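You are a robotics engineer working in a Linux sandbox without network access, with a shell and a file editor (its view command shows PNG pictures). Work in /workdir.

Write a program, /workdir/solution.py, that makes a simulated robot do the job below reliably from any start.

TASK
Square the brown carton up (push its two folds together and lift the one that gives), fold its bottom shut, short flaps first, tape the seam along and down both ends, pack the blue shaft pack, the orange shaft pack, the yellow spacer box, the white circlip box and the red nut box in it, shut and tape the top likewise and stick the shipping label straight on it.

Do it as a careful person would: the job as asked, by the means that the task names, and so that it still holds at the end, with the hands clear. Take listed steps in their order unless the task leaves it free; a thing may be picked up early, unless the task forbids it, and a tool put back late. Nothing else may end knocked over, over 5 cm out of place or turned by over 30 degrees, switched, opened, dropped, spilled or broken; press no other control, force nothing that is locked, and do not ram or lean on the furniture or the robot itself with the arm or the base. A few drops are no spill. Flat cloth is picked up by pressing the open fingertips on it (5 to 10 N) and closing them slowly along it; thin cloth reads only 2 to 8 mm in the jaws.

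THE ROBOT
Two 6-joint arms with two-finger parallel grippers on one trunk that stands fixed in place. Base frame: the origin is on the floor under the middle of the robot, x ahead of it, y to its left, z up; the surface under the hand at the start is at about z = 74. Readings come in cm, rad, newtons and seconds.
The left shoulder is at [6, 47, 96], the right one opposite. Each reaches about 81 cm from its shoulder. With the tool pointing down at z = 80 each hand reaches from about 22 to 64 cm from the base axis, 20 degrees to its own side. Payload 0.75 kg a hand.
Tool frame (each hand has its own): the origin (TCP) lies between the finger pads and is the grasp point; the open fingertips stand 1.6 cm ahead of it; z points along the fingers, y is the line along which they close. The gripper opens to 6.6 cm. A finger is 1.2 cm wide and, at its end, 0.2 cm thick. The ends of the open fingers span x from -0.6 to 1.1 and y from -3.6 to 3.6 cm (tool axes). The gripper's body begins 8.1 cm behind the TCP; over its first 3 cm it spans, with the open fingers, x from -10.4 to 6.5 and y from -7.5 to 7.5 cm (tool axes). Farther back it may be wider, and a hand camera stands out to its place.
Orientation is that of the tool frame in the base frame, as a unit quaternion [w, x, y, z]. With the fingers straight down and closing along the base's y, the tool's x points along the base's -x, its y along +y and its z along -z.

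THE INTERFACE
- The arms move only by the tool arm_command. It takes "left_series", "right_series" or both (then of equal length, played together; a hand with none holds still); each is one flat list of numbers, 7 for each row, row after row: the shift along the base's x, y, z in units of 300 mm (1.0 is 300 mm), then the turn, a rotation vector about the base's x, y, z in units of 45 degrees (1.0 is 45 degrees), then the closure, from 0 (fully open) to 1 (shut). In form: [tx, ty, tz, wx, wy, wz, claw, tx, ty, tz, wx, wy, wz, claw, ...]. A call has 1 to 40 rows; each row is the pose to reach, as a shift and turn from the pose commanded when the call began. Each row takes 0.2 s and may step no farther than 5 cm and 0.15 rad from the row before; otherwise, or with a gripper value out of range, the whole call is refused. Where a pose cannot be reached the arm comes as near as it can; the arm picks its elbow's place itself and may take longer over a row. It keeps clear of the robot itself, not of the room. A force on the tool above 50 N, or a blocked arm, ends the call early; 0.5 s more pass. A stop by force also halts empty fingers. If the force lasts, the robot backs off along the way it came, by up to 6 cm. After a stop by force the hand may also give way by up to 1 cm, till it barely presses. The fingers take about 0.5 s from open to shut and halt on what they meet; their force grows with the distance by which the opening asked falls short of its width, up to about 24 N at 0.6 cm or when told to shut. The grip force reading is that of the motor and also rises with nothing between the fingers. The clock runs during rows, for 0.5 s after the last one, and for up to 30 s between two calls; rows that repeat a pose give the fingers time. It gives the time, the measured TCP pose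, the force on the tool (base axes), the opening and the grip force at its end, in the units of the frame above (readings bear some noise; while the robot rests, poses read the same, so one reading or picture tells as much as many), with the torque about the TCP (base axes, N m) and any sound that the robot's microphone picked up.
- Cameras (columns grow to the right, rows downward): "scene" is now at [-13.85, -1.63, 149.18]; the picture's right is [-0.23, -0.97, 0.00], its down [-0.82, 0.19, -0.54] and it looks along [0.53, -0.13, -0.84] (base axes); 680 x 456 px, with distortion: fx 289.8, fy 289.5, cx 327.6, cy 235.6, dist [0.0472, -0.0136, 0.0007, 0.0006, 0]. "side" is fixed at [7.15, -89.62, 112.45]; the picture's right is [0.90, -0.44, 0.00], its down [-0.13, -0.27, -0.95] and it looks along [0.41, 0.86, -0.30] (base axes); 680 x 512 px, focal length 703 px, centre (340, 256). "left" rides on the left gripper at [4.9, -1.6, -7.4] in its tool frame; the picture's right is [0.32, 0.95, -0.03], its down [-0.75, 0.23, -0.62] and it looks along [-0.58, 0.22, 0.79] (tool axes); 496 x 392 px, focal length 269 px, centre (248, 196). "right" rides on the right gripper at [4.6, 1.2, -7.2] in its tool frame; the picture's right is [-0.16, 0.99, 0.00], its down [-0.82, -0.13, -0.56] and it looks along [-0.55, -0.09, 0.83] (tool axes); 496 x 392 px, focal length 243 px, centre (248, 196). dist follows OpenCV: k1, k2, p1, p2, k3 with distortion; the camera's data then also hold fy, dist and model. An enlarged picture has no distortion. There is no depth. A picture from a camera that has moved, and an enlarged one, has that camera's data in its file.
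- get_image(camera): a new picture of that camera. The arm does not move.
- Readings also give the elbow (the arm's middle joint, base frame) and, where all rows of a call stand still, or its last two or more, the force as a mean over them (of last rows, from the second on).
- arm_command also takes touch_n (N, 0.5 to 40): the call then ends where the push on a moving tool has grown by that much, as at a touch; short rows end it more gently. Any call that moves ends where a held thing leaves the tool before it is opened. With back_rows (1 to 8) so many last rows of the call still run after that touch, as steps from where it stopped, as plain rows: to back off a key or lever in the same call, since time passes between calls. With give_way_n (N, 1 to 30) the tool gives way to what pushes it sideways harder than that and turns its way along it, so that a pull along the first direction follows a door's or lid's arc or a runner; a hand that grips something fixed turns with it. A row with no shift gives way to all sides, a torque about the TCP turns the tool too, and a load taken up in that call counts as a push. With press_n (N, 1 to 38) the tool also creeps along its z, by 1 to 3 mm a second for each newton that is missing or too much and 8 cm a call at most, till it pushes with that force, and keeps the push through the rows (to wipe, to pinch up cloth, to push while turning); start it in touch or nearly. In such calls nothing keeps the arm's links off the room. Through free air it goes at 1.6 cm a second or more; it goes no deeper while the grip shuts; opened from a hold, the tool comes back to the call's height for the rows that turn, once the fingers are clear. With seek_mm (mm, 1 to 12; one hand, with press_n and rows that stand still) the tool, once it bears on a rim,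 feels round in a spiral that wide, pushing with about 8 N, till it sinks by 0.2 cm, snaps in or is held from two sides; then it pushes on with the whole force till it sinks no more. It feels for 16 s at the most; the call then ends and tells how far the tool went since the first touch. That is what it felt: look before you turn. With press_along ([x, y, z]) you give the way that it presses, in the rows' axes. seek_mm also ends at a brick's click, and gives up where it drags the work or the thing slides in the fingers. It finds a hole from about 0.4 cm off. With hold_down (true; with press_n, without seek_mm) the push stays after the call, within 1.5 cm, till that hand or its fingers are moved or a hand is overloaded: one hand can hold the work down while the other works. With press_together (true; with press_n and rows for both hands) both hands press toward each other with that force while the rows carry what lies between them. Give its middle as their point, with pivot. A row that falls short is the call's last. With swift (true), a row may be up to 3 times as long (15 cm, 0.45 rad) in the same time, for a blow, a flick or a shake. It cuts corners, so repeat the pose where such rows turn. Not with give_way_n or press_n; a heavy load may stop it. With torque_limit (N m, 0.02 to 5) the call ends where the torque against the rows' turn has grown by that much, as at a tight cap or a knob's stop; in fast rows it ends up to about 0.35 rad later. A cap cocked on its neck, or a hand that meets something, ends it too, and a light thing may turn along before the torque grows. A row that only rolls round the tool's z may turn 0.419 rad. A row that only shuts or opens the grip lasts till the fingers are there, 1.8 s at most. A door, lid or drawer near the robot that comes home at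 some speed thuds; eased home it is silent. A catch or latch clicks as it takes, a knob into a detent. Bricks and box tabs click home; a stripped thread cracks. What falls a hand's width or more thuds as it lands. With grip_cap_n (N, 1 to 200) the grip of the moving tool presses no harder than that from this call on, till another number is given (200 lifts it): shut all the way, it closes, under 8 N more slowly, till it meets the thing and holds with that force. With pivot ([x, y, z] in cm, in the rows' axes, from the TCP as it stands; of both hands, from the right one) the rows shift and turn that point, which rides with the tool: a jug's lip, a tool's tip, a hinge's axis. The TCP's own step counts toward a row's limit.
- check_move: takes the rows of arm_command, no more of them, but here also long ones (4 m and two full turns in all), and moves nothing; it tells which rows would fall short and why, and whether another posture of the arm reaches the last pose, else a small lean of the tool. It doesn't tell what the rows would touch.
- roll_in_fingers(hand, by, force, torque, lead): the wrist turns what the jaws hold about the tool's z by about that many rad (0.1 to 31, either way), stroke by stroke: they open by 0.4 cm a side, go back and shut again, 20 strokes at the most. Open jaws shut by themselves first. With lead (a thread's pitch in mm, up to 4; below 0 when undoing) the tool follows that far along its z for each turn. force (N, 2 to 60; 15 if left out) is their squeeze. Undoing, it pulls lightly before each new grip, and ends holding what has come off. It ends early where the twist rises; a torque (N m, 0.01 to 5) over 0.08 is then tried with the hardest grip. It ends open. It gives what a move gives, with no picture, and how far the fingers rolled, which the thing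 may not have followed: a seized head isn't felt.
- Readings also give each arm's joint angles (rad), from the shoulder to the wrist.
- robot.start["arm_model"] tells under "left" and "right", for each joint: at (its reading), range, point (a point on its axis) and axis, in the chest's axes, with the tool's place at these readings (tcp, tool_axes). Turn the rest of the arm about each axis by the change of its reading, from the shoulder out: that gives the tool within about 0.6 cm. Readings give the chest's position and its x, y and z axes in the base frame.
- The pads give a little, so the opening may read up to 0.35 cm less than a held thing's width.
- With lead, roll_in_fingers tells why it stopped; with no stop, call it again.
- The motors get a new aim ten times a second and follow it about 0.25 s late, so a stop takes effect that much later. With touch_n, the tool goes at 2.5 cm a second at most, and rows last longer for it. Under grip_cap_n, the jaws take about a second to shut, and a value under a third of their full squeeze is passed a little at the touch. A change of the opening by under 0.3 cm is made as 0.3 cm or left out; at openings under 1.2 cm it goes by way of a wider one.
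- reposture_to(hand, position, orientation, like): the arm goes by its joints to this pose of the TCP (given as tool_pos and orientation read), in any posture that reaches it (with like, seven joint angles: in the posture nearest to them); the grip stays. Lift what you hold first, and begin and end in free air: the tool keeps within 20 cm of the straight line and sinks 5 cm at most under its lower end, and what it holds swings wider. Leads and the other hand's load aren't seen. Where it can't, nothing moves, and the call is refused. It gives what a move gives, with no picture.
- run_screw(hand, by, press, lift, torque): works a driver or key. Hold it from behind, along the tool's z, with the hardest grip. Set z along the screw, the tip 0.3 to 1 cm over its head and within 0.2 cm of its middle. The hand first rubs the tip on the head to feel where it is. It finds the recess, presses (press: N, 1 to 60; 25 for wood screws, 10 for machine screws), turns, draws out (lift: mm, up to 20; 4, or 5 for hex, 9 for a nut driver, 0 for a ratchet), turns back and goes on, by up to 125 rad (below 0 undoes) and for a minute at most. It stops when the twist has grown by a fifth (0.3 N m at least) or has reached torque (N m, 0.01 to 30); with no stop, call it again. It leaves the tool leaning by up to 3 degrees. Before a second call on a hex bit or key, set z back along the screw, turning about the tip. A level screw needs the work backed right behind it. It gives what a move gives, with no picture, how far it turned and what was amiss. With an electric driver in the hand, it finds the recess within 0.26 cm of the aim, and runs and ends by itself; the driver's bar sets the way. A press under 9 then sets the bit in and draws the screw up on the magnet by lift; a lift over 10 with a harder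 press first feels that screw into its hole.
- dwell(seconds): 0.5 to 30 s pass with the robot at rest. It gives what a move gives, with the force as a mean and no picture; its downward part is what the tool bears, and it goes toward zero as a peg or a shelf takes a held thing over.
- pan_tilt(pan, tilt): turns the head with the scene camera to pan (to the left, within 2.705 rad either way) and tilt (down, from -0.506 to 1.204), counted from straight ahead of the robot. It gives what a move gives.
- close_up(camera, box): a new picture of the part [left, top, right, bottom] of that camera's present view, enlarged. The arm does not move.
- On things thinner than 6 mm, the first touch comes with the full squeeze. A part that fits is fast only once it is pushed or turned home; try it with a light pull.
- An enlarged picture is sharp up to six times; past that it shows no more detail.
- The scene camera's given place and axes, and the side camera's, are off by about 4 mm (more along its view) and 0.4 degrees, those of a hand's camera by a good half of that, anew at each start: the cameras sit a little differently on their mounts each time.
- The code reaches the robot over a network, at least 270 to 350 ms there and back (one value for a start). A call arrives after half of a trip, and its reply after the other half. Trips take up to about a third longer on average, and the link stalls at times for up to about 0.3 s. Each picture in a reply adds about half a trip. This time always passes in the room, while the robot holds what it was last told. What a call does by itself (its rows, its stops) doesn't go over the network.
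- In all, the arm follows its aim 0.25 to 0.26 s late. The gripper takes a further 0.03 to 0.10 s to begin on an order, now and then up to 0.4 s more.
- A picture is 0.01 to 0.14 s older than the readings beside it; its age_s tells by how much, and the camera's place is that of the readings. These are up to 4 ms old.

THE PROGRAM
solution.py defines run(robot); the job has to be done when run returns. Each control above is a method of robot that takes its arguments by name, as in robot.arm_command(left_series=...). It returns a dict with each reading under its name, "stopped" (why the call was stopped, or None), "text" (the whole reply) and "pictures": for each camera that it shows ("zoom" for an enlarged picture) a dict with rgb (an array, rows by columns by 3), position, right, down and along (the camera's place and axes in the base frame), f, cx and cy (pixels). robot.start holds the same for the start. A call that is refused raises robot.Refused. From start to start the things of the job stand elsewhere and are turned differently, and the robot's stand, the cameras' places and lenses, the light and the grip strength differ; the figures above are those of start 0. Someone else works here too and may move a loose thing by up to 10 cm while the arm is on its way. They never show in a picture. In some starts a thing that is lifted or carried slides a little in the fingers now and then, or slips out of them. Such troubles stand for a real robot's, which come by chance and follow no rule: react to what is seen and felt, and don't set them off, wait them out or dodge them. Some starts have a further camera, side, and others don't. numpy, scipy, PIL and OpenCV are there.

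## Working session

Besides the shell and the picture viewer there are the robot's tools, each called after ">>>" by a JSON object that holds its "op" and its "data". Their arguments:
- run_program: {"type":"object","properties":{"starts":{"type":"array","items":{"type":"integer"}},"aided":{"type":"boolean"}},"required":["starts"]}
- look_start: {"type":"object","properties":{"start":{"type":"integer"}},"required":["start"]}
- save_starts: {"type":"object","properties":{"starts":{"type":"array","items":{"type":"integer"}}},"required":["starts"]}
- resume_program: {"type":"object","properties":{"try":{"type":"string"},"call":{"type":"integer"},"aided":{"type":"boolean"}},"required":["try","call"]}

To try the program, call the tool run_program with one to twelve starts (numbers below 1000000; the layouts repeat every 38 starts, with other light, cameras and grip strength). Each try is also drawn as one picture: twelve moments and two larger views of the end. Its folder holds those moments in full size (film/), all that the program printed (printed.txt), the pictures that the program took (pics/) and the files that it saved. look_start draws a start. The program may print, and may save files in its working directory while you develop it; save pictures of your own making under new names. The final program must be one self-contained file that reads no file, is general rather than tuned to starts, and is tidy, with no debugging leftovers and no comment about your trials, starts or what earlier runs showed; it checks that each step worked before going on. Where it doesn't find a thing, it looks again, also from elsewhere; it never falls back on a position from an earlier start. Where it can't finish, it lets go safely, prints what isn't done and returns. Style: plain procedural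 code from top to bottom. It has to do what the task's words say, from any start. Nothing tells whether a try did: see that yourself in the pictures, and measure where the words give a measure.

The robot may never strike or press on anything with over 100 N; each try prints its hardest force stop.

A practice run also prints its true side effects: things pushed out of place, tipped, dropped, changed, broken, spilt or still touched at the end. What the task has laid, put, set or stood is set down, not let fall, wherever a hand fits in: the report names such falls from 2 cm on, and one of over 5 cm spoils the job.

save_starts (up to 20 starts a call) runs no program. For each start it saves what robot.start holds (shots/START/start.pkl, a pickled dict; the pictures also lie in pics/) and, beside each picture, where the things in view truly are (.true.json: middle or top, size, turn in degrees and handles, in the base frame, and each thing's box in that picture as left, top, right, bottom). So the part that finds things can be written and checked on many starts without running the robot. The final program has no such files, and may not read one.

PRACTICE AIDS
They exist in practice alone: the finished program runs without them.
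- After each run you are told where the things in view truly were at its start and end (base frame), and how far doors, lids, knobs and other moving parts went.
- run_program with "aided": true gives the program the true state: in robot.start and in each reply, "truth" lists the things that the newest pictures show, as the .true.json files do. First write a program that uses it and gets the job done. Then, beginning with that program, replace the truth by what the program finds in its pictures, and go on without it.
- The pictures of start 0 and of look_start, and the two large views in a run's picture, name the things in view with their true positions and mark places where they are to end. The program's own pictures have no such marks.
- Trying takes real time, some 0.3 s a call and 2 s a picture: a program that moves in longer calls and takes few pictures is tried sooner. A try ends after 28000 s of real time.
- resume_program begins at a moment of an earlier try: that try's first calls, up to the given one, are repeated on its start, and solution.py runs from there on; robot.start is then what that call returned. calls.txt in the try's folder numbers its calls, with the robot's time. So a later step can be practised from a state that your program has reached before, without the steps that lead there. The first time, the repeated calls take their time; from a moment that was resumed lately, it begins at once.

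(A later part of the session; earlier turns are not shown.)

```bash
cd /workdir && ls prog exp tools src && wc -l prog/* && cat prog/a_core.py
```

```text
exp:
e1.py
e10.py
e11.py
e12.py
e13.py
e14.py
e15.py
e16.py
e17.py
e18.py
e19.py
e2.py
e20.py
e21.py
e22.py
e23.py
e24.py
e25.py
e26.py
e27.py
e28.py
e29.py
e3.py
e30.py
e31.py
e32.py
e33.py
e34.py
e35.py
e36.py
e37.py
e38.py
e39.py
e4.py
e40.py
e41.py
e42.py
e43.py
e44.py
e45.py
e46.py
e47.py
e48.py
e49.py
e5.py
e50.py
e6.py
e7.py
e8.py
e9.py
f1.py
f2.py
f3.py

prog:
a_core.py
b_look.py
c_outline.py
d_things.py
dev.py
e_calibrate.py
f_square.py

src:
lib0.py
steps.py

tools:
build.py
cal1.py
cal2.py
dry.py
dry2.py
env.py
fitk.py
geo.py
l.sh
lag.py
last.sh
lay.py
mk.py
mont.py
plot.py
scan.py
tq.py
  521 prog/a_core.py
   54 prog/b_look.py
  113 prog/c_outline.py
  162 prog/d_things.py
   62 prog/dev.py
  150 prog/e_calibrate.py
   84 prog/f_square.py
 1146 total
"""Squares a carton up, shuts and tapes its bottom, packs it, shuts and tapes its top, and labels it.

Lengths are in cm, forces in newtons and angles in degrees, but joint angles in rad.
A hand's pose is (point between the fingertips, tool axes as columns, opening).
A carton's axes are u (along it, toward the right arm), w (across it, away from the robot) and Z.
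"""
import itertools
import re

import cv2
import numpy as np
from scipy.optimize import least_squares
from scipy.spatial import cKDTree
from scipy.spatial.transform import Rotation

X, Y, Z = np.eye(3)
FLAT = np.array([1.0, 1.0, 0.0])
CUBE = np.array(list(itertools.product((-1.0, 1.0), repeat=3)))
HANDS = ("left", "right")
OTHER = {"left": "right", "right": "left"}
SIDE = {"left": 1.0, "right": -1.0}

link = {}     # the robot and its latest readings
arms = {}     # for each hand: where it was sent, how it is calibrated and what it holds
world = {}    # what has been found out about the workplace
things = {}   # where each thing was last seen, as a block: (middle, axes, half sizes)
solids = {}   # what the arms keep clear of: name -> list of blocks


class Trouble(Exception):
    """A step did not work out."""


class Slipped(Trouble):
    """What a hand held has left it."""


# ------------------------------------------------------------------ geometry

def unit(v):
    return np.asarray(v, float) / np.linalg.norm(v, axis=-1, keepdims=True)


def length(v):
    return np.linalg.norm(v, axis=-1)


def cos_sin(angle):
    return np.cos(np.radians(angle)), np.sin(np.radians(angle))


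def matrix_of(rotation_vector):
    return Rotation.from_rotvec(rotation_vector).as_matrix()


def vector_of(rotation_matrix):
    return Rotation.from_matrix(rotation_matrix).as_rotvec()


def turn(axis, angle):
    return matrix_of(unit(axis) * np.radians(angle))


def angle_between(a, b):
    """Angle in rad between two sets of axes."""
    return np.arccos(np.clip(((a * b).sum((-1, -2)) - 1) / 2, -1, 1))


def heading(yaw):
    return np.array([*cos_sin(yaw), 0.0])


def yaw_of(direction):
    return np.degrees(np.arctan2(direction[1], direction[0]))


def corners_of(middle, axes, half):
    return middle + CUBE * half @ axes.T


def lean(toward, angle):
    """Straight down, swung toward a level direction."""
    c, s = cos_sin(angle)
    return s * unit(toward) - c * Z


def tool(z, x=None, y=None):
    """Tool axes with the fingers along z and with x or y as near as can be to the one given."""
    z = unit(z)
    x = unit(np.cross(y, z) if x is None else x - z * (z @ x))
    return np.column_stack([x, np.cross(z, x), z])


# ------------------------------------------------------------------ the arms' model

UPPER_ARM, FOREARM, ELBOW_KINK = 30.59, 30.0, 0.196
TCP_TO_TIP = np.array([0.25, 0.0, 1.6])
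WRIST_TO_TIP = TCP_TO_TIP + 19.97 * Z
FULL_OPENING = 6.6
JOINT_LOW = np.array([-3.054, -1.815, 0.58, -3.054, -1.832, -3.054])
JOINT_HIGH = np.array([3.054, 1.221, 3.0, 3.054, 2.199, 3.054])
JOINT_STIFFNESS = np.array([200.0, 250.0, 420.0, 110.0, 200.0, 20.0])
AS_BUILT = np.zeros(11)   # a calibration: six joint offsets, the shoulder's shift and its tilt

# Balls (x, y, z from the fingertips, radius) that fill a finger and the rest of the hand.
FINGER_BALLS = np.array([[0, 0.2, -0.4, 0.45], [0, 0.6, -2.6, 1.0], [-0.2, 1.1, -5.2, 1.7], [-0.2, 1.2, -7.8, 2.2]])
HAND_BALLS = np.array([[x, y, -11.0, 1.35] for x in (-2.2, 1.8) for y in (-6.2, -2.1, 2.1, 6.2)]
                      + [[4.6, -1.2, -9.6, 1.6], [4.6, 1.2, -9.6, 1.6], [-9.3, 0, -13.2, 3.0], [-4.5, 0, -15.5, 3.0],
                         [0, 0, -14.5, 3.3], [0, 0, -18.0, 3.3], [0, 0, -21.6, 3.5]])
FOREARM_BALLS = np.array([[0.22, 5.0], [0.45, 3.5], [0.65, 3.0], [0.82, 3.0], [1.0, 4.0]])   # share of the way to the elbow, radius


def shoulder(hand):
    return np.array([6.0, 47.0 * SIDE[hand], 96.0])


def joint_turn(axis, angles):
    i, j = (axis + 1) % 3, (axis + 2) % 3
    m = np.zeros(np.shape(angles) + (3, 3))
    m[..., axis, axis] = 1
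    m[..., i, i] = m[..., j, j] = np.cos(angles)
    m[..., j, i] = np.sin(angles)
    m[..., i, j] = -m[..., j, i]
    return m


def arm_points(hand, joints, calibration=None):
    """Fingertip point, tool axes, wrist and elbow for one posture or for rows of postures."""
    cal = arms[hand]["calibration"] if calibration is None else calibration
    q = np.moveaxis(joints + cal[:6], -1, 0)
    waist = matrix_of([cal[9], cal[10], 0]) @ joint_turn(2, -SIDE[hand] * q[0])
    elbow = shoulder(hand) + cal[6:9] + (waist @ joint_turn(1, q[1] + ELBOW_KINK))[..., 2] * UPPER_ARM
    forearm = waist @ joint_turn(1, q[1] + q[2])
    wrist = elbow + forearm[..., 2] * FOREARM
    axes = forearm @ joint_turn(2, -SIDE[hand] * q[3]) @ joint_turn(1, q[4]) @ joint_turn(2, -SIDE[hand] * q[5])
    return wrist + axes @ WRIST_TO_TIP, axes, wrist, elbow


def postures_for(hand, tips, axes):
    """Both wrist postures for each of n poses (n, 2, 6); too far a pose gives a straight elbow."""
    cal, sign = arms[hand]["calibration"], -SIDE[hand]
    base = matrix_of([cal[9], cal[10], 0])
    out = (tips - axes @ WRIST_TO_TIP - shoulder(hand) - cal[6:9]) @ base
    reach = np.clip(length(out), 1.0, UPPER_ARM + FOREARM - 1e-6)
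    azimuth, slope = np.arctan2(out[:, 1], out[:, 0]), np.arctan2(length(out[:, :2]), out[:, 2])
    upper = slope - np.arccos((UPPER_ARM ** 2 + reach ** 2 - FOREARM ** 2) / (2 * UPPER_ARM * reach)) - ELBOW_KINK
    fore = slope + np.arccos((FOREARM ** 2 + reach ** 2 - UPPER_ARM ** 2) / (2 * FOREARM * reach))
    m = np.swapaxes(base @ joint_turn(2, azimuth) @ joint_turn(1, fore), 1, 2) @ axes
    both = [[sign * azimuth, upper, fore - upper, sign * np.arctan2(flip * m[:, 1, 2], flip * m[:, 0, 2]),
             flip * np.arccos(np.clip(m[:, 2, 2], -1, 1)), sign * np.arctan2(flip * m[:, 2, 1], -flip * m[:, 2, 0])]
            for flip in (1, -1)]
    return (np.moveaxis(np.array(both), -1, 0) - cal[:6] + np.pi) % (2 * np.pi) - np.pi


def joint_margin(joints):
    return np.minimum(joints - JOINT_LOW, JOINT_HIGH - joints).min(-1)


def point_rates(hand, joints, offset):
    """A point that rides on the tool, and how far it goes per rad of each joint (n, 3, 6)."""
    tips, axes = arm_points(hand, joints[:, None] + 1e-5 * np.eye(7, 6))[:2]
    points = tips + axes @ offset
    return points[:, 6], np.swapaxes(points[:, :6] - points[:, 6:], 1, 2) / 1e-5


def arm_balls(hand, joints, opening, loaded=True):
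    """Middles (n, k, 3) and radii (k) of balls that fill the hand, what it holds and the forearm."""
    tips, axes, wrist, elbow = arm_points(hand, joints)
    finger = FINGER_BALLS + [0, opening / 2, 0, 0]
    balls = np.vstack([finger, finger * [1, -1, 1, 1], HAND_BALLS] + [arms[hand]["load"]] * loaded)
    on_hand = tips[:, None] + balls[:, :3] @ np.swapaxes(axes, 1, 2)
    on_forearm = wrist[:, None] + FOREARM_BALLS[:, :1] * (elbow - wrist)[:, None]
    return np.concatenate([on_hand, on_forearm], 1), np.r_[balls[:, 3], FOREARM_BALLS[:, 1]]


def gap_to(points, blocks):
    """How far each point is from the nearest of the blocks; below zero inside."""
    if not blocks:
        return np.full(np.shape(points)[:-1], np.inf)
    middles, axes, halves = (np.array(part, float) for part in zip(*blocks))
    beyond = np.abs((np.reshape(points, (1, -1, 3)) - middles[:, None]) @ axes) - halves[:, None]
    return (length(np.maximum(beyond, 0)) + np.minimum(beyond.max(-1), 0)).min(0).reshape(np.shape(points)[:-1])


def clearance(hand, joints, opening, ignore=()):
    """For each posture, the least gap between the arm and the table, the robot and all solids."""
    points, radii = arm_balls(hand, joints, opening)
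    x, y, z = np.moveaxis(points, -1, 0)
    platform = np.hypot(np.maximum(x - 18, 0), np.maximum(z - 83.5, 0))
    turrets = np.hypot(np.maximum(np.hypot(x - 6, np.abs(y) - 47) - 8.7, 0), np.maximum(z - 98, 0))
    gaps = [platform - 1.2, turrets - 1.2, gap_to(points, [block for name in solids if name not in ignore for block in solids[name]])]
    if "table" not in ignore:
        gaps.append(z - world["table"])
    if OTHER[hand] not in ignore:
        other = arms[OTHER[hand]]
        others, other_radii = arm_balls(OTHER[hand], other["joints"][None], other["opening"])
        squares = (points ** 2).sum(-1)[..., None] + (others[0] ** 2).sum(-1) - 2 * points @ others[0].T
        gaps.append((np.sqrt(np.abs(squares)) - other_radii).min(-1))
    return (np.min(gaps, 0) - radii).min(-1)


# ------------------------------------------------------------------ talking to the robot

def ask(control, **arguments):
    reply = getattr(link["robot"], control)(**arguments)
    dev_reply(control, reply)  # dev
    if "left_tool_pos" in reply:
        link["readings"] = {key: value for key, value in reply.items() if key.startswith(HANDS)}
    link["sounds"] += " ".join(re.findall(r"heard.*", reply["text"]))
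    return reply


def reading(hand, name):
    return np.array(link["readings"][f"{hand}_{name}"], float)


def joints_now(hand):
    return np.delete(reading(hand, "joint angles"), 2)


def pose_now(hand):
    return arm_points(hand, joints_now(hand))[:2]


def pose_sent(hand):
    return (*arm_points(hand, arms[hand]["joints"])[:2], arms[hand]["opening"])


def as_command(hand, joints):
    """The TCP pose that the robot has to be told in order to aim its motors at these joint angles."""
    tips, axes = arm_points(hand, joints, AS_BUILT)[:2]
    return tips - axes @ TCP_TO_TIP, axes


def joint_lag(hand, joints, way):
    """How far weight and friction leave each joint from its aim, by the way (-1 to 1) that it last turned."""
    levers = -point_rates(hand, np.atleast_2d(joints), -15 * Z)[1][:, 2].reshape(joints.shape)
    falling = [3.5, 4.2, 11.6, 5.7, 6.4, 3.3] + levers * [0, 0.86, 0.12, 1.3, 0.6, 0]
    rising = [-3.9, -9.3, -7.7, -4.4, -4.6, -4.3] + levers * [0, 0.27, 0.13, 1.2, 0.5, 0]
    return (falling * (1 - way) + rising * (1 + way)) / 2000


def restate_command(hand):
    """Makes the commanded pose known exactly, as it is not after a stop. The hand must be in free air."""
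    arm = arms[hand]
    aim = arm["joints"] - joint_lag(hand, arm["joints"], arm["way"])
    point, axes = as_command(hand, aim)
    try:
        reply = ask("reposture_to", hand=hand, position=point.tolist(), like=np.insert(aim, 2, 0).tolist(),
                    orientation=np.roll(Rotation.from_matrix(axes).as_quat(), 1).tolist())
    except link["robot"].Refused:
        return
    if reply["stopped"]:
        take_stock(hand)
    else:
        arm.update(command=(point, axes), exact=True)


def take_stock(hand):
    """After a stop the arm is told to stay where it is."""
    joints, way = joints_now(hand), np.zeros(6)
    arms[hand].update(joints=joints, way=way, push=np.zeros(3), exact=False,
                      command=as_command(hand, joints - joint_lag(hand, joints, way)))


def between(rows, places):
    """Rows read off at fractional row numbers."""
    low = np.minimum(places.astype(int), len(rows) - 2)
    share = (places - low).reshape((-1,) + (1,) * (rows.ndim - 1))
    return rows[low] * (1 - share) + rows[low + 1] * share


def split_steps(sizes):
    """Fractional row numbers that cut each step into as many parts as its size asks for."""
    return np.concatenate([[0.0]] + [k + np.arange(1, n + 1) / n for k, n in enumerate(sizes.astype(int) + 1)])


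def keep_point_straight(hand, joints, places):
    """In-between postures whose first three joints keep the hand's working point on its straight line."""
    offset = arms[hand]["working point"]
    wanted = between(point_rates(hand, joints, offset)[0], places)
    joints = between(joints, places)
    for _ in range(5):
        points, rates = point_rates(hand, joints, offset)
        rates_t = np.swapaxes(rates[..., :3], 1, 2)
        joints[:, :3] += np.linalg.solve(rates_t @ rates[..., :3] + np.eye(3), rates_t @ (wanted - points)[..., None])[..., 0]
    return joints


def motor_rows(hand, joints, openings, push):
    """Rows of: motor aims, joints, ways of turning, push and opening."""
    arm = arms[hand]
    ways = [arm["way"]]
    for change in np.diff(joints, axis=0):
        ways.append(np.clip(ways[-1] + change / 0.003, -1, 1))
    pushes = np.linspace(arm["push"], arm["push"] if push is None else push, len(joints))
    bend = np.einsum("ni,nij->nj", pushes, point_rates(hand, joints, np.zeros(3))[1]) / 100 / JOINT_STIFFNESS
    return np.column_stack([joints - joint_lag(hand, joints, np.array(ways)) + bend, joints, ways, pushes, openings])


def follow(paths, push=None, **options):
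    """Takes the arms along {hand: (rows of joints, openings)}, which begin where they stand.

    push is {hand: force}: what the hand is to exert by the end, and from then on.
    """
    places = split_steps(np.max([np.abs(np.diff(joints, axis=0)).max(1) for joints, _ in paths.values()], 0) / 0.13)
    rows = {hand: motor_rows(hand, keep_point_straight(hand, joints, places), between(openings, places), (push or {}).get(hand))
            for hand, (joints, openings) in paths.items()}
    sizes = []
    for hand in paths:
        points, axes = as_command(hand, rows[hand][:, :6])
        points[0], axes[0] = arms[hand]["command"]
        sizes += [length(np.diff(points, axis=0)) / 4.6, angle_between(axes[1:], axes[:-1]) / 0.14]
    places = split_steps(np.max(sizes, 0))[1:]
    rows = {hand: between(rows[hand], places) for hand in paths}
    done = 0
    while done < len(places):
        commands = {hand: as_command(hand, rows[hand][done:done + 40, :6]) for hand in paths}
        near = np.all([angle_between(commands[hand][1], arms[hand]["command"][1]) < 2.9 for hand in paths], 0)
        count = len(near) if near.all() else int(near.argmin())
        series = {}
        for hand, (points, axes) in commands.items():
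            point, start = arms[hand]["command"]
            closure = np.clip(1 - rows[hand][done:done + 40, 21] / FULL_OPENING, 0, 1)
            table = np.column_stack([(points - point) / 30, vector_of(axes @ start.T) / (np.pi / 4), closure])
            series[f"{hand}_series"] = table[:count].ravel().tolist()
        reply = ask("arm_command", **series, **options)
        stop = reply["stopped"] or ("a pose was out of reach" if "out of reach" in reply["text"] else "")
        count = min([count] + [int(row) for row in re.findall(r"in row (\d+)", stop)])
        done += count
        for hand, (points, axes) in commands.items():
            row = rows[hand][done - 1]
            arms[hand].update(command=(points[count - 1], axes[count - 1]), joints=row[6:12], way=row[12:18], push=row[18:21], opening=row[21])
            dev_moved(hand, row, stop, options)  # dev
            if stop:
                take_stock(hand)
        if "left the tool" in stop:
            if any(arms[hand]["holds"] and f"{hand} hand" in stop for hand in paths):
                raise Slipped(stop)
            rest = {hand: (np.vstack([arms[hand]["joints"], rows[hand][done - 1:, 6:12]]),
                           np.r_[arms[hand]["opening"], rows[hand][done - 1:, 21]]) for hand in paths}
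            return follow(rest, {hand: rows[hand][-1, 18:21] for hand in paths}, **options)
        if stop:
            raise Trouble(stop)


# ------------------------------------------------------------------ moving

def waypoints(routes, step=2.0, swing=7.0):
    """Cuts {hand: poses} into equally many short steps: {hand: (points, axes, openings)}."""
    counts = [max(max(length(poses[k + 1][0] - poses[k][0]) / step, np.degrees(angle_between(poses[k + 1][1], poses[k][1])) / swing)
                  for poses in routes.values()) for k in range(len(next(iter(routes.values()))) - 1)]
    places = split_steps(np.array(counts) * 0.999)
    low = np.minimum(places.astype(int), len(counts) - 1)
    cut = {}
    for hand, poses in routes.items():
        points, axes, openings = (np.array(part, float) for part in zip(*poses))
        turns = vector_of(axes[1:] @ np.swapaxes(axes[:-1], 1, 2))
        cut[hand] = (between(points, places), matrix_of(turns[low] * (places - low)[:, None]) @ axes[low], between(openings, places))
    return cut


def joint_path(hand, points, axes, start=None, slack=6.0):
    """The smoothest rows of joints through the waypoints, or None.

    The wrist may change over to its other posture where that turns the tool off its course by less than slack.
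    """
    options = postures_for(hand, points, axes)
    margins = joint_margin(options)
    unfit = np.where(margins < 0.015, np.inf, np.maximum(0.15 - margins, 0))
    if np.isinf(unfit[1:].min(1)).any():
        return None
    before, after = options[:-1, :, None], options[1:, None]
    halfway = arm_points(hand, (before + after) / 2)[1]
    off = np.degrees(angle_between(halfway, axes[:-1, None, None]) + angle_between(halfway, axes[1:, None, None])
                     - angle_between(axes[:-1], axes[1:])[:, None, None]) / 2
    steps = np.where(off > slack, np.inf, np.abs(after - before).sum(-1) + 0.2 * off)
    if start is None:
        total = unfit[0] + 0.2 * np.abs(options[0] - arms[hand]["joints"]).sum(-1)
    else:
        total = np.where(np.arange(2) == np.abs(options[0] - start).sum(-1).argmin(), 0.0, np.inf)
    came_from = []
    for k in range(len(steps)):
        sums = total[:, None] + steps[k]
        came_from.append(sums.argmin(0))
        total = sums.min(0) + unfit[k + 1]
    if np.isinf(total.min()):
        return None
    choices = [total.argmin()]
    for origin in came_from[::-1]:
        choices.append(origin[choices[-1]])
    joints = options[np.arange(len(options)), choices[::-1]]
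    if start is not None:
        joints[0] = start
    return joints


def room_along(hand, poses, ignore=(), slack=6.0):
    """The least gap that the arm would have on straight lines through the poses; -99 if it cannot follow them."""
    points, axes, openings = waypoints({hand: poses + poses[-1:]}, 3.0, 10.0)[hand]
    joints = joint_path(hand, points, axes, slack=slack)
    return -99.0 if joints is None else clearance(hand, joints, openings.max(), ignore).min()


def roomiest(hand, options, route, ignore=(), enough=1.5):
    """The first of the options whose route(*option) leaves the arm enough room, or else the one that leaves most."""
    rooms = []
    for option in options:
        rooms.append((room_along(hand, route(*option), ignore), option))
        if rooms[-1][0] >= enough:
            break
    room, option = max(rooms, key=lambda pair: pair[0])
    note("roomiest", hand, room, option)  # dev
    if room < -1:
        raise Trouble(f"the {hand} hand has no room")
    return option


def move(step=2.0, swing=7.0, hold=0, slack=6.0, push=None, options=None, **goals):
    """Straight moves of one hand or both through lists of poses, step cm and swing degrees to a row at most."""
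    routes = {hand: [pose_sent(hand)] + poses for hand, poses in goals.items()}
    longest = max(map(len, routes.values())) + hold
    cut = waypoints({hand: poses + poses[-1:] * (longest - len(poses)) for hand, poses in routes.items()}, step, swing)
    paths = {hand: (joint_path(hand, points, axes, arms[hand]["joints"], slack), openings) for hand, (points, axes, openings) in cut.items()}
    for hand, (joints, _) in paths.items():
        if joints is None:
            dev_unreachable(hand, cut[hand])  # dev
            raise Trouble(f"the {hand} arm does not reach")
    follow(paths, push, **(options or {}))


def shifted(hand, shift, opening=None):
    """The pose that a hand was sent to, shifted."""
    point, axes, present = pose_sent(hand)
    return point + shift, axes, present if opening is None else opening


def set_jaws(opening, hands, squeeze=200):
    rows = 5 if squeeze < 24 else 3
    move(hold=rows, options={"grip_cap_n": squeeze}, **{hand: [shifted(hand, 0, opening)] for hand in hands})


def exert(**pushes):
    """Lets hands that touch something push on it with these forces."""
    move(hold=4, push=pushes, **{hand: [pose_sent(hand)] for hand in pushes})


def joint_line(corners):
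    corners = np.array(corners)
    return between(corners, split_steps(np.abs(np.diff(corners, axis=0) * [1.5, 1.5, 1.2, 1, 1, 1]).max(1) / 0.12))


def raised(hand, joints, up, back):
    """A posture with the wrist higher and nearer to the shoulder, and the hand turned much as before."""
    tip, axes, wrist, _ = arm_points(hand, joints)
    options = postures_for(hand, (tip + up * Z - back * unit((wrist - shoulder(hand)) * FLAT))[None], axes[None])[0]
    return np.clip(options[np.abs(options - joints).sum(1).argmin()], JOINT_LOW + 0.05, JOINT_HIGH - 0.05)


def travel_to_posture(hand, goal, opening):
    """Goes through free air to a posture, by way of one or two higher ones where something is in between."""
    arm = arms[hand]
    start, widest = arm["joints"], max(opening, arm["opening"])
    if np.allclose(start, goal, atol=1e-3) and opening == arm["opening"]:
        return
    ends = clearance(hand, np.array([start, goal]), widest)
    if not arm["exact"] and ends[0] > 2.5:
        restate_command(hand)
    chance = np.random.default_rng(0)
    candidates = [[start, goal]]
    for size in np.linspace(6, 30, 150):
        first, second = (raised(hand, end, *chance.uniform([0, -0.3], 1) * size) for end in (start, goal))
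        middle = raised(hand, start + (goal - start) * chance.uniform(0, 1, 6), *chance.uniform([0, -0.5], 1) * size)
        candidates += [[start, middle, goal], [start, first, second, goal], [start, first, middle, second, goal]]
    candidates.sort(key=lambda corners: np.abs(np.diff(corners, axis=0)).max(1).sum())
    for wanted in (3.0, 1.2):
        for corners in candidates:
            joints = joint_line(corners)
            rows = np.arange(len(joints))
            needed = np.minimum(wanted, np.minimum(ends[0] + 0.4 * rows, ends[1] + 0.4 * rows[::-1]) - 0.6)
            if (clearance(hand, joints, widest) >= needed).all():
                openings = np.interp(rows, [0, min(4, rows[-1])], [arm["opening"], opening])
                follow({hand: (joints, openings)})
                if not arm["exact"] or np.abs(joints_now(hand) - goal).max() > 0.5:
                    restate_command(hand)
                return
    note("no way", hand, start, goal, ends)  # dev
    raise Trouble(f"the {hand} arm finds no free way")


def travel(hand, poses, slack=6.0):
    """Goes through free air to the first pose, in a posture from which the others can be followed."""
    points, axes, _ = waypoints({hand: poses + poses[-1:]}, 3.0, 10.0)[hand]
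    joints = joint_path(hand, points, axes, slack=slack)
    if joints is None:
        dev_unreachable(hand, (points, axes))  # dev
        raise Trouble(f"the {hand} arm does not reach")
    travel_to_posture(hand, joints[0], poses[0][2])


def park(hand):
    """Takes an arm out of the scene camera's view of the table."""
    travel_to_posture(hand, np.array([-0.25, -0.5, 1.75, 0.0, 1.3, 0.0]), arms[hand]["opening"])


def let_go_of_load(hand):
    arms[hand].update({"holds": False, "load": np.zeros((0, 4)), "working point": np.zeros(3)})


def wake_up(robot):
    for table in (link, arms, world, things, solids):
        table.clear()
    link.update(robot=robot, sounds="", readings={key: value for key, value in robot.start.items() if key.startswith(HANDS)})
    world.update({"table": 74.0, "table felt": False, "camera": np.zeros(6), "casts": {}})
    for hand in HANDS:
        arms[hand] = {"calibration": AS_BUILT, "opening": FULL_OPENING}
        let_go_of_load(hand)
        take_stock(hand)
        restate_command(hand)
    for hand in HANDS:
        park(hand)
```

```bash
cd /workdir && cat prog/b_look.py prog/c_outline.py prog/d_things.py
```

```text
# ------------------------------------------------------------------ cameras

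def as_view(picture, camera):
    """A picture with its camera's place and axes (columns: right, down, along) as reported."""
    return {"rgb": np.ascontiguousarray(picture["rgb"], np.uint8), "camera": camera,
            "place": np.array(picture["position"], float),
            "axes": np.array([picture["right"], picture["down"], picture["along"]], float).T,
            "focal": np.array([picture["f"], picture.get("fy", picture["f"])], float),
            "centre": np.array([picture["cx"], picture["cy"]], float) - 0.5,
            "dist": picture.get("dist", [0] * 5), "joints": {hand: joints_now(hand) for hand in HANDS},
            "openings": {hand: float(reading(hand, "width")) for hand in HANDS}}


def camera_pose(view, correction=None):
    """Where a view's camera is, and its axes, by the calibration."""
    hand = view["camera"]
    if hand in HANDS:
        tip, axes = arm_points(hand, view["joints"][hand])[:2]
        read_tip, read_axes = arm_points(hand, view["joints"][hand], AS_BUILT)[:2]
        return tip + axes @ read_axes.T @ (view["place"] - read_tip), axes @ read_axes.T @ view["axes"]
    correction = world["camera"] if correction is None else correction
    return view["place"] + correction[:3], matrix_of(correction[3:]) @ view["axes"]


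def project(view, points, pose=None):
    """Pixels (column, row) of points, and their depths."""
    place, axes = pose or camera_pose(view)
    local = (points - place) @ axes
    depth = np.maximum(local[..., 2], 0.5)
    x, y = local[..., 0] / depth, local[..., 1] / depth
    k1, k2, p1, p2, k3 = view["dist"]
    r2 = np.minimum(x * x + y * y, 2.5)
    radial = 1 + r2 * (k1 + r2 * (k2 + r2 * k3))
    bent = np.stack([x * radial + 2 * p1 * x * y + p2 * (r2 + 2 * x * x), y * radial + p1 * (r2 + 2 * y * y) + 2 * p2 * x * y], -1)
    return bent * view["focal"] + view["centre"], depth


def look(camera):
    view = as_view(ask("get_image", camera=camera)["pictures"][camera], camera)
    if camera == "scene":
        world["overview"] = dict(view, rgb=None, shape=view["rgb"].shape)
    return view


def look_closely(points, border):
    """An enlarged scene picture that takes in the points and a border round them."""
    overview = world["overview"]
    size = np.array(overview["shape"][1::-1], float)
    pixels, depths = project(overview, np.reshape(points, (-1, 3)))
    span = np.ptp(pixels, axis=0) + 2 * border * overview["focal"] / depths.min()
    span = size * np.clip((span / size).max(), 1 / 6, 1)
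    corner = np.clip((pixels.min(0) + pixels.max(0) - span) / 2, 0, size - span)
    box = [int(round(value)) for value in (*corner, *(corner + span))]
    return as_view(ask("close_up", camera="scene", box=box)["pictures"]["zoom"], "scene")
# ------------------------------------------------------------------ outlines in pictures

# Hue range and the ranges of saturation to try, both of log(red / green) and log(green / blue).
COLOURS = {"brown": (25, 80, [(0.17, 1.2), (0.2, 0.68)]), "blue": (-170, -100, [(0.25, 2), (0.38, 2)]),
           "orange": (22, 60, [(0.45, 2), (0.62, 2)]), "yellow": (62, 100, [(0.4, 2), (0.62, 2)]),
           "red": (-25, 27, [(0.3, 2), (0.45, 2)])}


def colour_logs(view, blur=0.8):
    """Logarithms of the colours, with the camera's colour cast taken out."""
    logs = np.log(cv2.GaussianBlur(view["rgb"].astype(np.float32), (0, 0), blur) + 8)
    if view["camera"] not in world["casts"]:
        pale = logs[(np.ptp(logs, axis=2) < 0.3) & (logs.max(2) < 5.5)]
        pale = pale[pale.mean(1) > np.percentile(pale.mean(1), 95) - 0.8]
        world["casts"][view["camera"]] = np.median(pale - pale.mean(1, keepdims=True), 0)
    return logs - world["casts"][view["camera"]]


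def colour_masks(view, colour):
    """Several masks, from generous to strict, of what has this colour."""
    logs = colour_logs(view)
    warm, yellow = logs[..., 0] - logs[..., 1], logs[..., 1] - logs[..., 2]
    hue, saturation, light = np.degrees(np.arctan2(yellow, warm)), np.hypot(warm, yellow), logs.mean(2)
    if colour == "white":
        brightest = np.percentile(light, 99.7)
        masks = [(saturation < 0.25) & (light > brightest - less) for less in (0.62, 0.5, 0.4, 0.31, 0.23, 0.16, 0.1)]
    else:
        low, high, ranges = COLOURS[colour]
        masks = [(hue > low) & (hue < high) & (saturation > least) & (saturation < most) for least, most in ranges]
    return [cv2.medianBlur(mask.astype(np.uint8), 3) for mask in masks]


def pixels_per_cm(view, point):
    return view["focal"][0] / project(view, np.asarray(point))[1]


def point_at(view, pixel, height):
    """Where the line of sight through a pixel of an undistorted picture comes to this height."""
    place, axes = camera_pose(view)
    ray = axes @ np.append((pixel - view["centre"]) / view["focal"], 1)
    return place + ray * (height - place[2]) / min(ray[2], -1e-3)


def silhouette(view, parts):
    """Mask of a shape that is given as a list of convex parts, each by its corners."""
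    mask = np.zeros(view["rgb"].shape[:2], np.uint8)
    for part in parts:
        cv2.fillConvexPoly(mask, cv2.convexHull(np.int32(16 * project(view, part)[0].clip(-9999, 9999))), 1, shift=4)
    return mask


def hidden_part(view, screens=()):
    """Mask of the picture's rim and of what the arms and the given convex parts may cover."""
    hidden = cv2.dilate(silhouette(view, screens), np.ones((9, 9), np.uint8))
    cv2.rectangle(hidden, (0, 0), hidden.shape[::-1], 1, 6)
    for hand in HANDS:
        middles, radii = arm_balls(hand, view["joints"][hand][None], view["openings"][hand], loaded=False)
        upper_arm = np.linspace(shoulder(hand), arm_points(hand, view["joints"][hand])[3], 6)
        pixels, depths = project(view, np.vstack([middles[0], upper_arm]))
        for pixel, depth, radius in zip(pixels, depths, 1.15 * np.r_[radii, [5] * 6] + 0.4):
            if depth > 1.3 * radius:
                cv2.circle(hidden, np.int32(pixel).tolist(), int(radius * view["focal"][0] / depth), 1, -1)
    return hidden > 0


def outline_gaps(view, pose, parts, pixels):
    """How many pixels outside a shape's outline each of the pixels lies."""
    gaps = []
    for part in parts:
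        corners = project(view, part, pose)[0]
        corners = corners[cv2.convexHull(corners.astype(np.float32), returnPoints=False)[:, 0]]
        normals = unit((np.roll(corners, -1, 0) - corners) @ [[0, -1], [1, 0]] + 1e-12)
        gaps.append((pixels @ normals.T - (corners * normals).sum(1)).max(1))
    return np.min(gaps, 0)


def edge_pixels(mask, hidden):
    """The visible pixels on a mask's outer edges, and their outward directions."""
    contours = cv2.findContours(mask, cv2.RETR_EXTERNAL, cv2.CHAIN_APPROX_NONE)[0]
    contours = [contour for contour in contours if len(contour) > 20]
    filled = cv2.GaussianBlur(cv2.drawContours(np.zeros(mask.shape, np.float32), contours, -1, 1, -1), (0, 0), 1.5)
    pixels = np.vstack([np.zeros((0, 2), int)] + [contour[:, 0] for contour in contours])
    columns, rows = pixels[~hidden[pixels[:, 1], pixels[:, 0]]].T
    outward = unit(1e-9 - np.stack(np.gradient(filled)[::-1], -1)[rows, columns])
    return np.column_stack([columns, rows]) + outward / 2, outward


def fit_outline(view, edges, hidden, shape, guesses, spread):
    """Fits shape(numbers) to edges, from the best of the guesses on, which hold to about spread.

    Gives the numbers, the share of the shape's visible outline that the edges confirm, and that share of its whole outline.
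    """
    pose, middle = camera_pose(view), np.vstack(shape(guesses[0])).mean(0)
    scale = pixels_per_cm(view, middle)
    pixels, outward = (part[::max(1, int(0.2 * scale))] for part in edges)

    def matching(numbers, reach):
        gaps, beyond = outline_gaps(view, pose, shape(numbers), np.vstack([pixels, pixels + outward])).reshape(2, -1)
        return pixels[(np.abs(gaps) < reach * scale + 1) & (beyond - gaps > 0.8)]

    def misfit(steps, near, reach):
        gaps = outline_gaps(view, pose, shape(guess + steps * spread), near) / (0.3 * reach * scale)
        return np.r_[np.sign(gaps) * np.sqrt(np.log1p(gaps ** 2)), steps]

    guess = np.array(max(guesses, key=lambda numbers: len(matching(numbers, 1.5))), float)
    steps = np.zeros(len(guess))
    for reach in (3.0, 1.0, 0.4):
        steps = least_squares(misfit, steps, args=(matching(guess + steps * spread, reach), reach), max_nfev=12, ftol=1e-3).x
    numbers = guess + steps * spread
    own = silhouette(view, shape(numbers))
    whole, visible = (edge_pixels(own, part)[0] for part in (np.zeros_like(hidden), hidden))
    confirmed = (cKDTree(edges[0]).query(visible)[0] < 0.17 * scale + 1).sum()
    return numbers, confirmed / (len(visible) + 1), confirmed / (len(whole) + 1)
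# ------------------------------------------------------------------ finding the things

PACKS = ("blue shaft pack", "orange shaft pack")
BOXES = ("yellow spacer box", "white circlip box", "red nut box")
CARTON, GUN, LABEL = "brown carton", "red tape gun", "white shipping label"
HALF_SIZES = {**dict.fromkeys(PACKS, (12.3, 1.5, 1.4)), **dict.fromkeys(BOXES, (3.72, 2.5, 1.87)),
              CARTON: (21.5, 13.1, 0.77), GUN: (15.35, 6.25, 2.9), LABEL: (5.7, 3.8, 0.01)}
FEEDER_HEIGHT = 7.5
WORK_AREA = (np.array([49.0, -14.0, 78.0]), np.eye(3), np.array([30.0, 72.0, 9.0]))
HALF_LENGTH, HALF_WIDTH, BOARD, FLAP = 13.5, 8.0, 0.4, 8.0   # the carton's inside, its board and its flaps
HINGE_HEIGHTS = (5.1, 4.7, 5.1, 4.7)                         # above the walls' middle: near, right, far and left flap
OPEN, SHUT = (0, 0, 0, 0), (90, 90, 90, 90)                  # the angles of these flaps
MAT = 0.2
GUN_HUB = np.array([3.95, 1.05, 0.0])


def carton_blocks(middle, axes, upper, lower, corner_angle=90.0):
    """Each wall with its upper and its lower flap; upper and lower give the flaps' angles."""
    slant, blocks = heading(corner_angle), []
    for k, (along, hinge) in enumerate(zip((X, slant, -X, -slant), HINGE_HEIGHTS)):
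        half, out = (HALF_LENGTH, HALF_WIDTH)[k % 2], np.array([along[1], -along[0], 0])
        centre = (-HALF_WIDTH * slant, HALF_LENGTH * X, HALF_WIDTH * slant, -HALF_LENGTH * X)[k] + BOARD / 2 * out
        blocks.append((centre, [along, out, Z], [half, BOARD / 2, hinge]))
        for up, angle in ((Z, upper[k]), (-Z, lower[k])):
            c, s = cos_sin(angle)
            blocks.append((centre + hinge * up + (FLAP / 2 - 0.1) * (c * up - s * out), [along, c * out + s * up, c * up - s * out],
                           [half - 0.3, BOARD / 2, FLAP / 2 + 0.1]))
    return [(middle + axes @ centre, axes @ np.transpose(rows), np.array(half)) for centre, rows, half in blocks]


def as_parts(blocks):
    return [corners_of(*block) for block in blocks]


def gun_blocks(middle, axes):
    """The tape gun's handle, head and roll. Its x points to its head."""
    blocks = [([-8.15, -1.8, 0], 0, [6.6, 1.5, 1.3]), ([12, -3.6, 0], 0, [3.7, 2.8, 2.9])]
    blocks += [(GUN_HUB, yaw, [5.4, 2.2, 2.9]) for yaw in (0, 45, 90, 135)]
    return [(middle + axes @ centre, axes @ turn(Z, yaw), np.array(half)) for centre, yaw, half in blocks]


def gun_parts(middle, axes):
    """The tape gun's red parts: its handle and the hub of its roll."""
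    rim = np.array([heading(angle) for angle in range(0, 360, 20)])
    handle = [[x, -1.8 + i * y, j * z] for x in (-14.7, -1.6) for y, z in ((1.5, 0.8), (1.0, 1.3)) for i in (-1, 1) for j in (-1, 1)]
    return [middle + np.array(part) @ axes.T for part in (handle, GUN_HUB + 2.5 * Z + 3.75 * rim)]


def as_block(name, numbers):
    """Middle, axes and half sizes of a thing on the table, from its x, y, yaw, scale and extra height."""
    x, y, yaw, scale, lift = numbers
    half = scale * np.array(HALF_SIZES[name])
    return np.array([x, y, world["table"] + lift + (FEEDER_HEIGHT if name == LABEL else half[2])]), turn(Z, yaw), half


def looks_of(name, block):
    """The shapes that a thing's colour may take. Of a white box, any side may be as dark as the table."""
    middle, axes, _ = block
    corners = corners_of(*block)
    if name == CARTON:
        return [as_parts(carton_blocks(middle, axes @ turn(X, 90), OPEN, OPEN, 2.0))]
    if name == GUN:
        return [gun_parts(middle, axes)]
    if name == "white circlip box":
        return [[corners[[1, 3, 5, 7] + feet]] for feet in ([0, 2, 4, 6], [], [0, 2], [0, 4])]
    return [[corners]]


def sightings(name, view):
    """Fits of a thing to each patch of its colour in the work area: (merit, agreement, share seen, numbers)."""
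    hidden = hidden_part(view, as_parts(solids.get(CARTON, []) if name != CARTON else []))
    spread = np.array([3, 3, 30, 0.03 if name in BOXES else 1e-4, 1e-4 if world["table felt"] else 1.0])
    anchor = np.vstack(looks_of(name, as_block(name, [0, 0, 0, 1, 0]))[0][:1 if name == GUN else None]).mean(0)
    others = [block for other in PACKS + BOXES + (LABEL,) if other != name for block in solids.get(other, [])]
    for mask in colour_masks(view, name.split()[0]):
        edges = edge_pixels(mask, hidden)
        for contour in cv2.findContours(mask, cv2.RETR_EXTERNAL, cv2.CHAIN_APPROX_SIMPLE)[0]:
            if cv2.contourArea(contour) < 100:
                continue
            spot = point_at(view, np.array(cv2.minAreaRect(contour)[0]), anchor[2])
            area = cv2.contourArea(cv2.convexHull(contour)) / pixels_per_cm(view, spot) ** 2
            if not 5 < area < 12 * np.prod(HALF_SIZES[name][:2]) or gap_to(spot, [WORK_AREA]) > 0 or gap_to(spot, others) < 0.5:
                continue
            guesses = [[*(spot - turn(Z, yaw) @ anchor)[:2], yaw, 1, 0] for yaw in range(-180, 180, 12)]
            if name in things and gap_to(spot, [things[name]]) < 1:
                guesses.append([*things[name][0][:2], yaw_of(things[name][1][:, 0]), 1, 0])
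            for k in range(len(looks_of(name, as_block(name, guesses[0])))):
                numbers, agreement, seen = fit_outline(view, edges, hidden, lambda n: looks_of(name, as_block(name, n))[k], guesses, spread)
                yield agreement ** 2 * seen * area ** 0.15, agreement, seen, numbers


def note_place(name, block):
    things[name] = middle, axes, _ = block
    solids[name] = gun_blocks(middle, axes) if name == GUN else [block]
    if name == LABEL:
        solids[name].append((middle + axes @ [2.6, 0, -FEEDER_HEIGHT / 2], axes, np.array([6, 6, FEEDER_HEIGHT / 2])))


def spotted(name, view, least_seen):
    """Looks for a thing in one view and, if enough of its outline shows, notes where it is."""
    fits = [fit for fit in sightings(name, view) if fit[1] > 0.7 and fit[2] > least_seen]
    dev_view("spot_" + name.split()[0] + name.split()[-1], view)  # dev
    if not fits:
        note("not spotted", name, view["camera"])  # dev
        return False
    numbers = max(fits, key=lambda fit: fit[0])[3]
    if name != GUN and heading(numbers[2]) @ (X if name == LABEL else -Y) < 0:
        numbers[2] += 180
    note_place(name, as_block(name, numbers))
    dev_spotted(name, view, max(fits, key=lambda fit: fit[0])[1:])  # dev
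    return True


def look_around(pan=-0.15):
    """Turns the head to the work area and gives views of its left, middle and right part."""
    ask("pan_tilt", pan=pan, tilt=0.85)
    look("scene")
    middle, axes, half = WORK_AREA
    return [look_closely(corners_of(middle + y * Y, axes, [half[0] - 4, half[1] - 42, 0]), 0) for y in (0, 40, -40)]


def searched_out(name, views):
    """Looks closely at the likeliest patches in wide views until one of them is the thing."""
    fits = sorted((fit for view in views for fit in sightings(name, view)), key=lambda fit: -fit[0])
    tried = []
    for block in (as_block(name, fit[3]) for fit in fits):
        if len(tried) < 4 and all(length(block[0] - place) > 6 for place in tried):
            tried.append(block[0])
            if spotted(name, look_closely(corners_of(*block), 5), 0.6):
                return True
    return False


def peek(hand, target):
    """Brings a hand's camera above a point and gives its view, or None where the arm cannot get there."""
    away = unit((target - shoulder(hand)) * FLAT)
    for back, height, angle in itertools.product((4, 10, 16), (20, 27), (-15, 0, 15)):
        pose = (target - back * away + height * Z, tool(lean(away, angle), x=-away), FULL_OPENING)
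        if room_along(hand, [pose]) > 3:
            travel(hand, [pose])
            return look(hand)
    return None


def find(name):
    """Finds a thing on the table, where it was last seen or elsewhere, and gives its middle, axes and half sizes."""
    if name in things and spotted(name, look_closely(corners_of(*things[name]), 5), 0.6):
        return things[name]
    free_hands = [hand for hand in HANDS if not arms[hand]["holds"]]
    spots = [things[name][0]] if name in things else []
    for pan in (-0.15, 0.1):
        for spot in spots:
            hand = min(free_hands, key=lambda hand: length(spot - shoulder(hand)))
            view = peek(hand, spot)
            if view and spotted(name, view, 0.5):
                return things[name]
        for hand in free_hands:
            park(hand)
        if searched_out(name, look_around(pan)):
            return things[name]
        spots = [np.array([x, y, world["table"]]) for y in (35, 8, -18, -45) for x in (32, 60)]
    raise Trouble(f"the {name} is not to be found")
```

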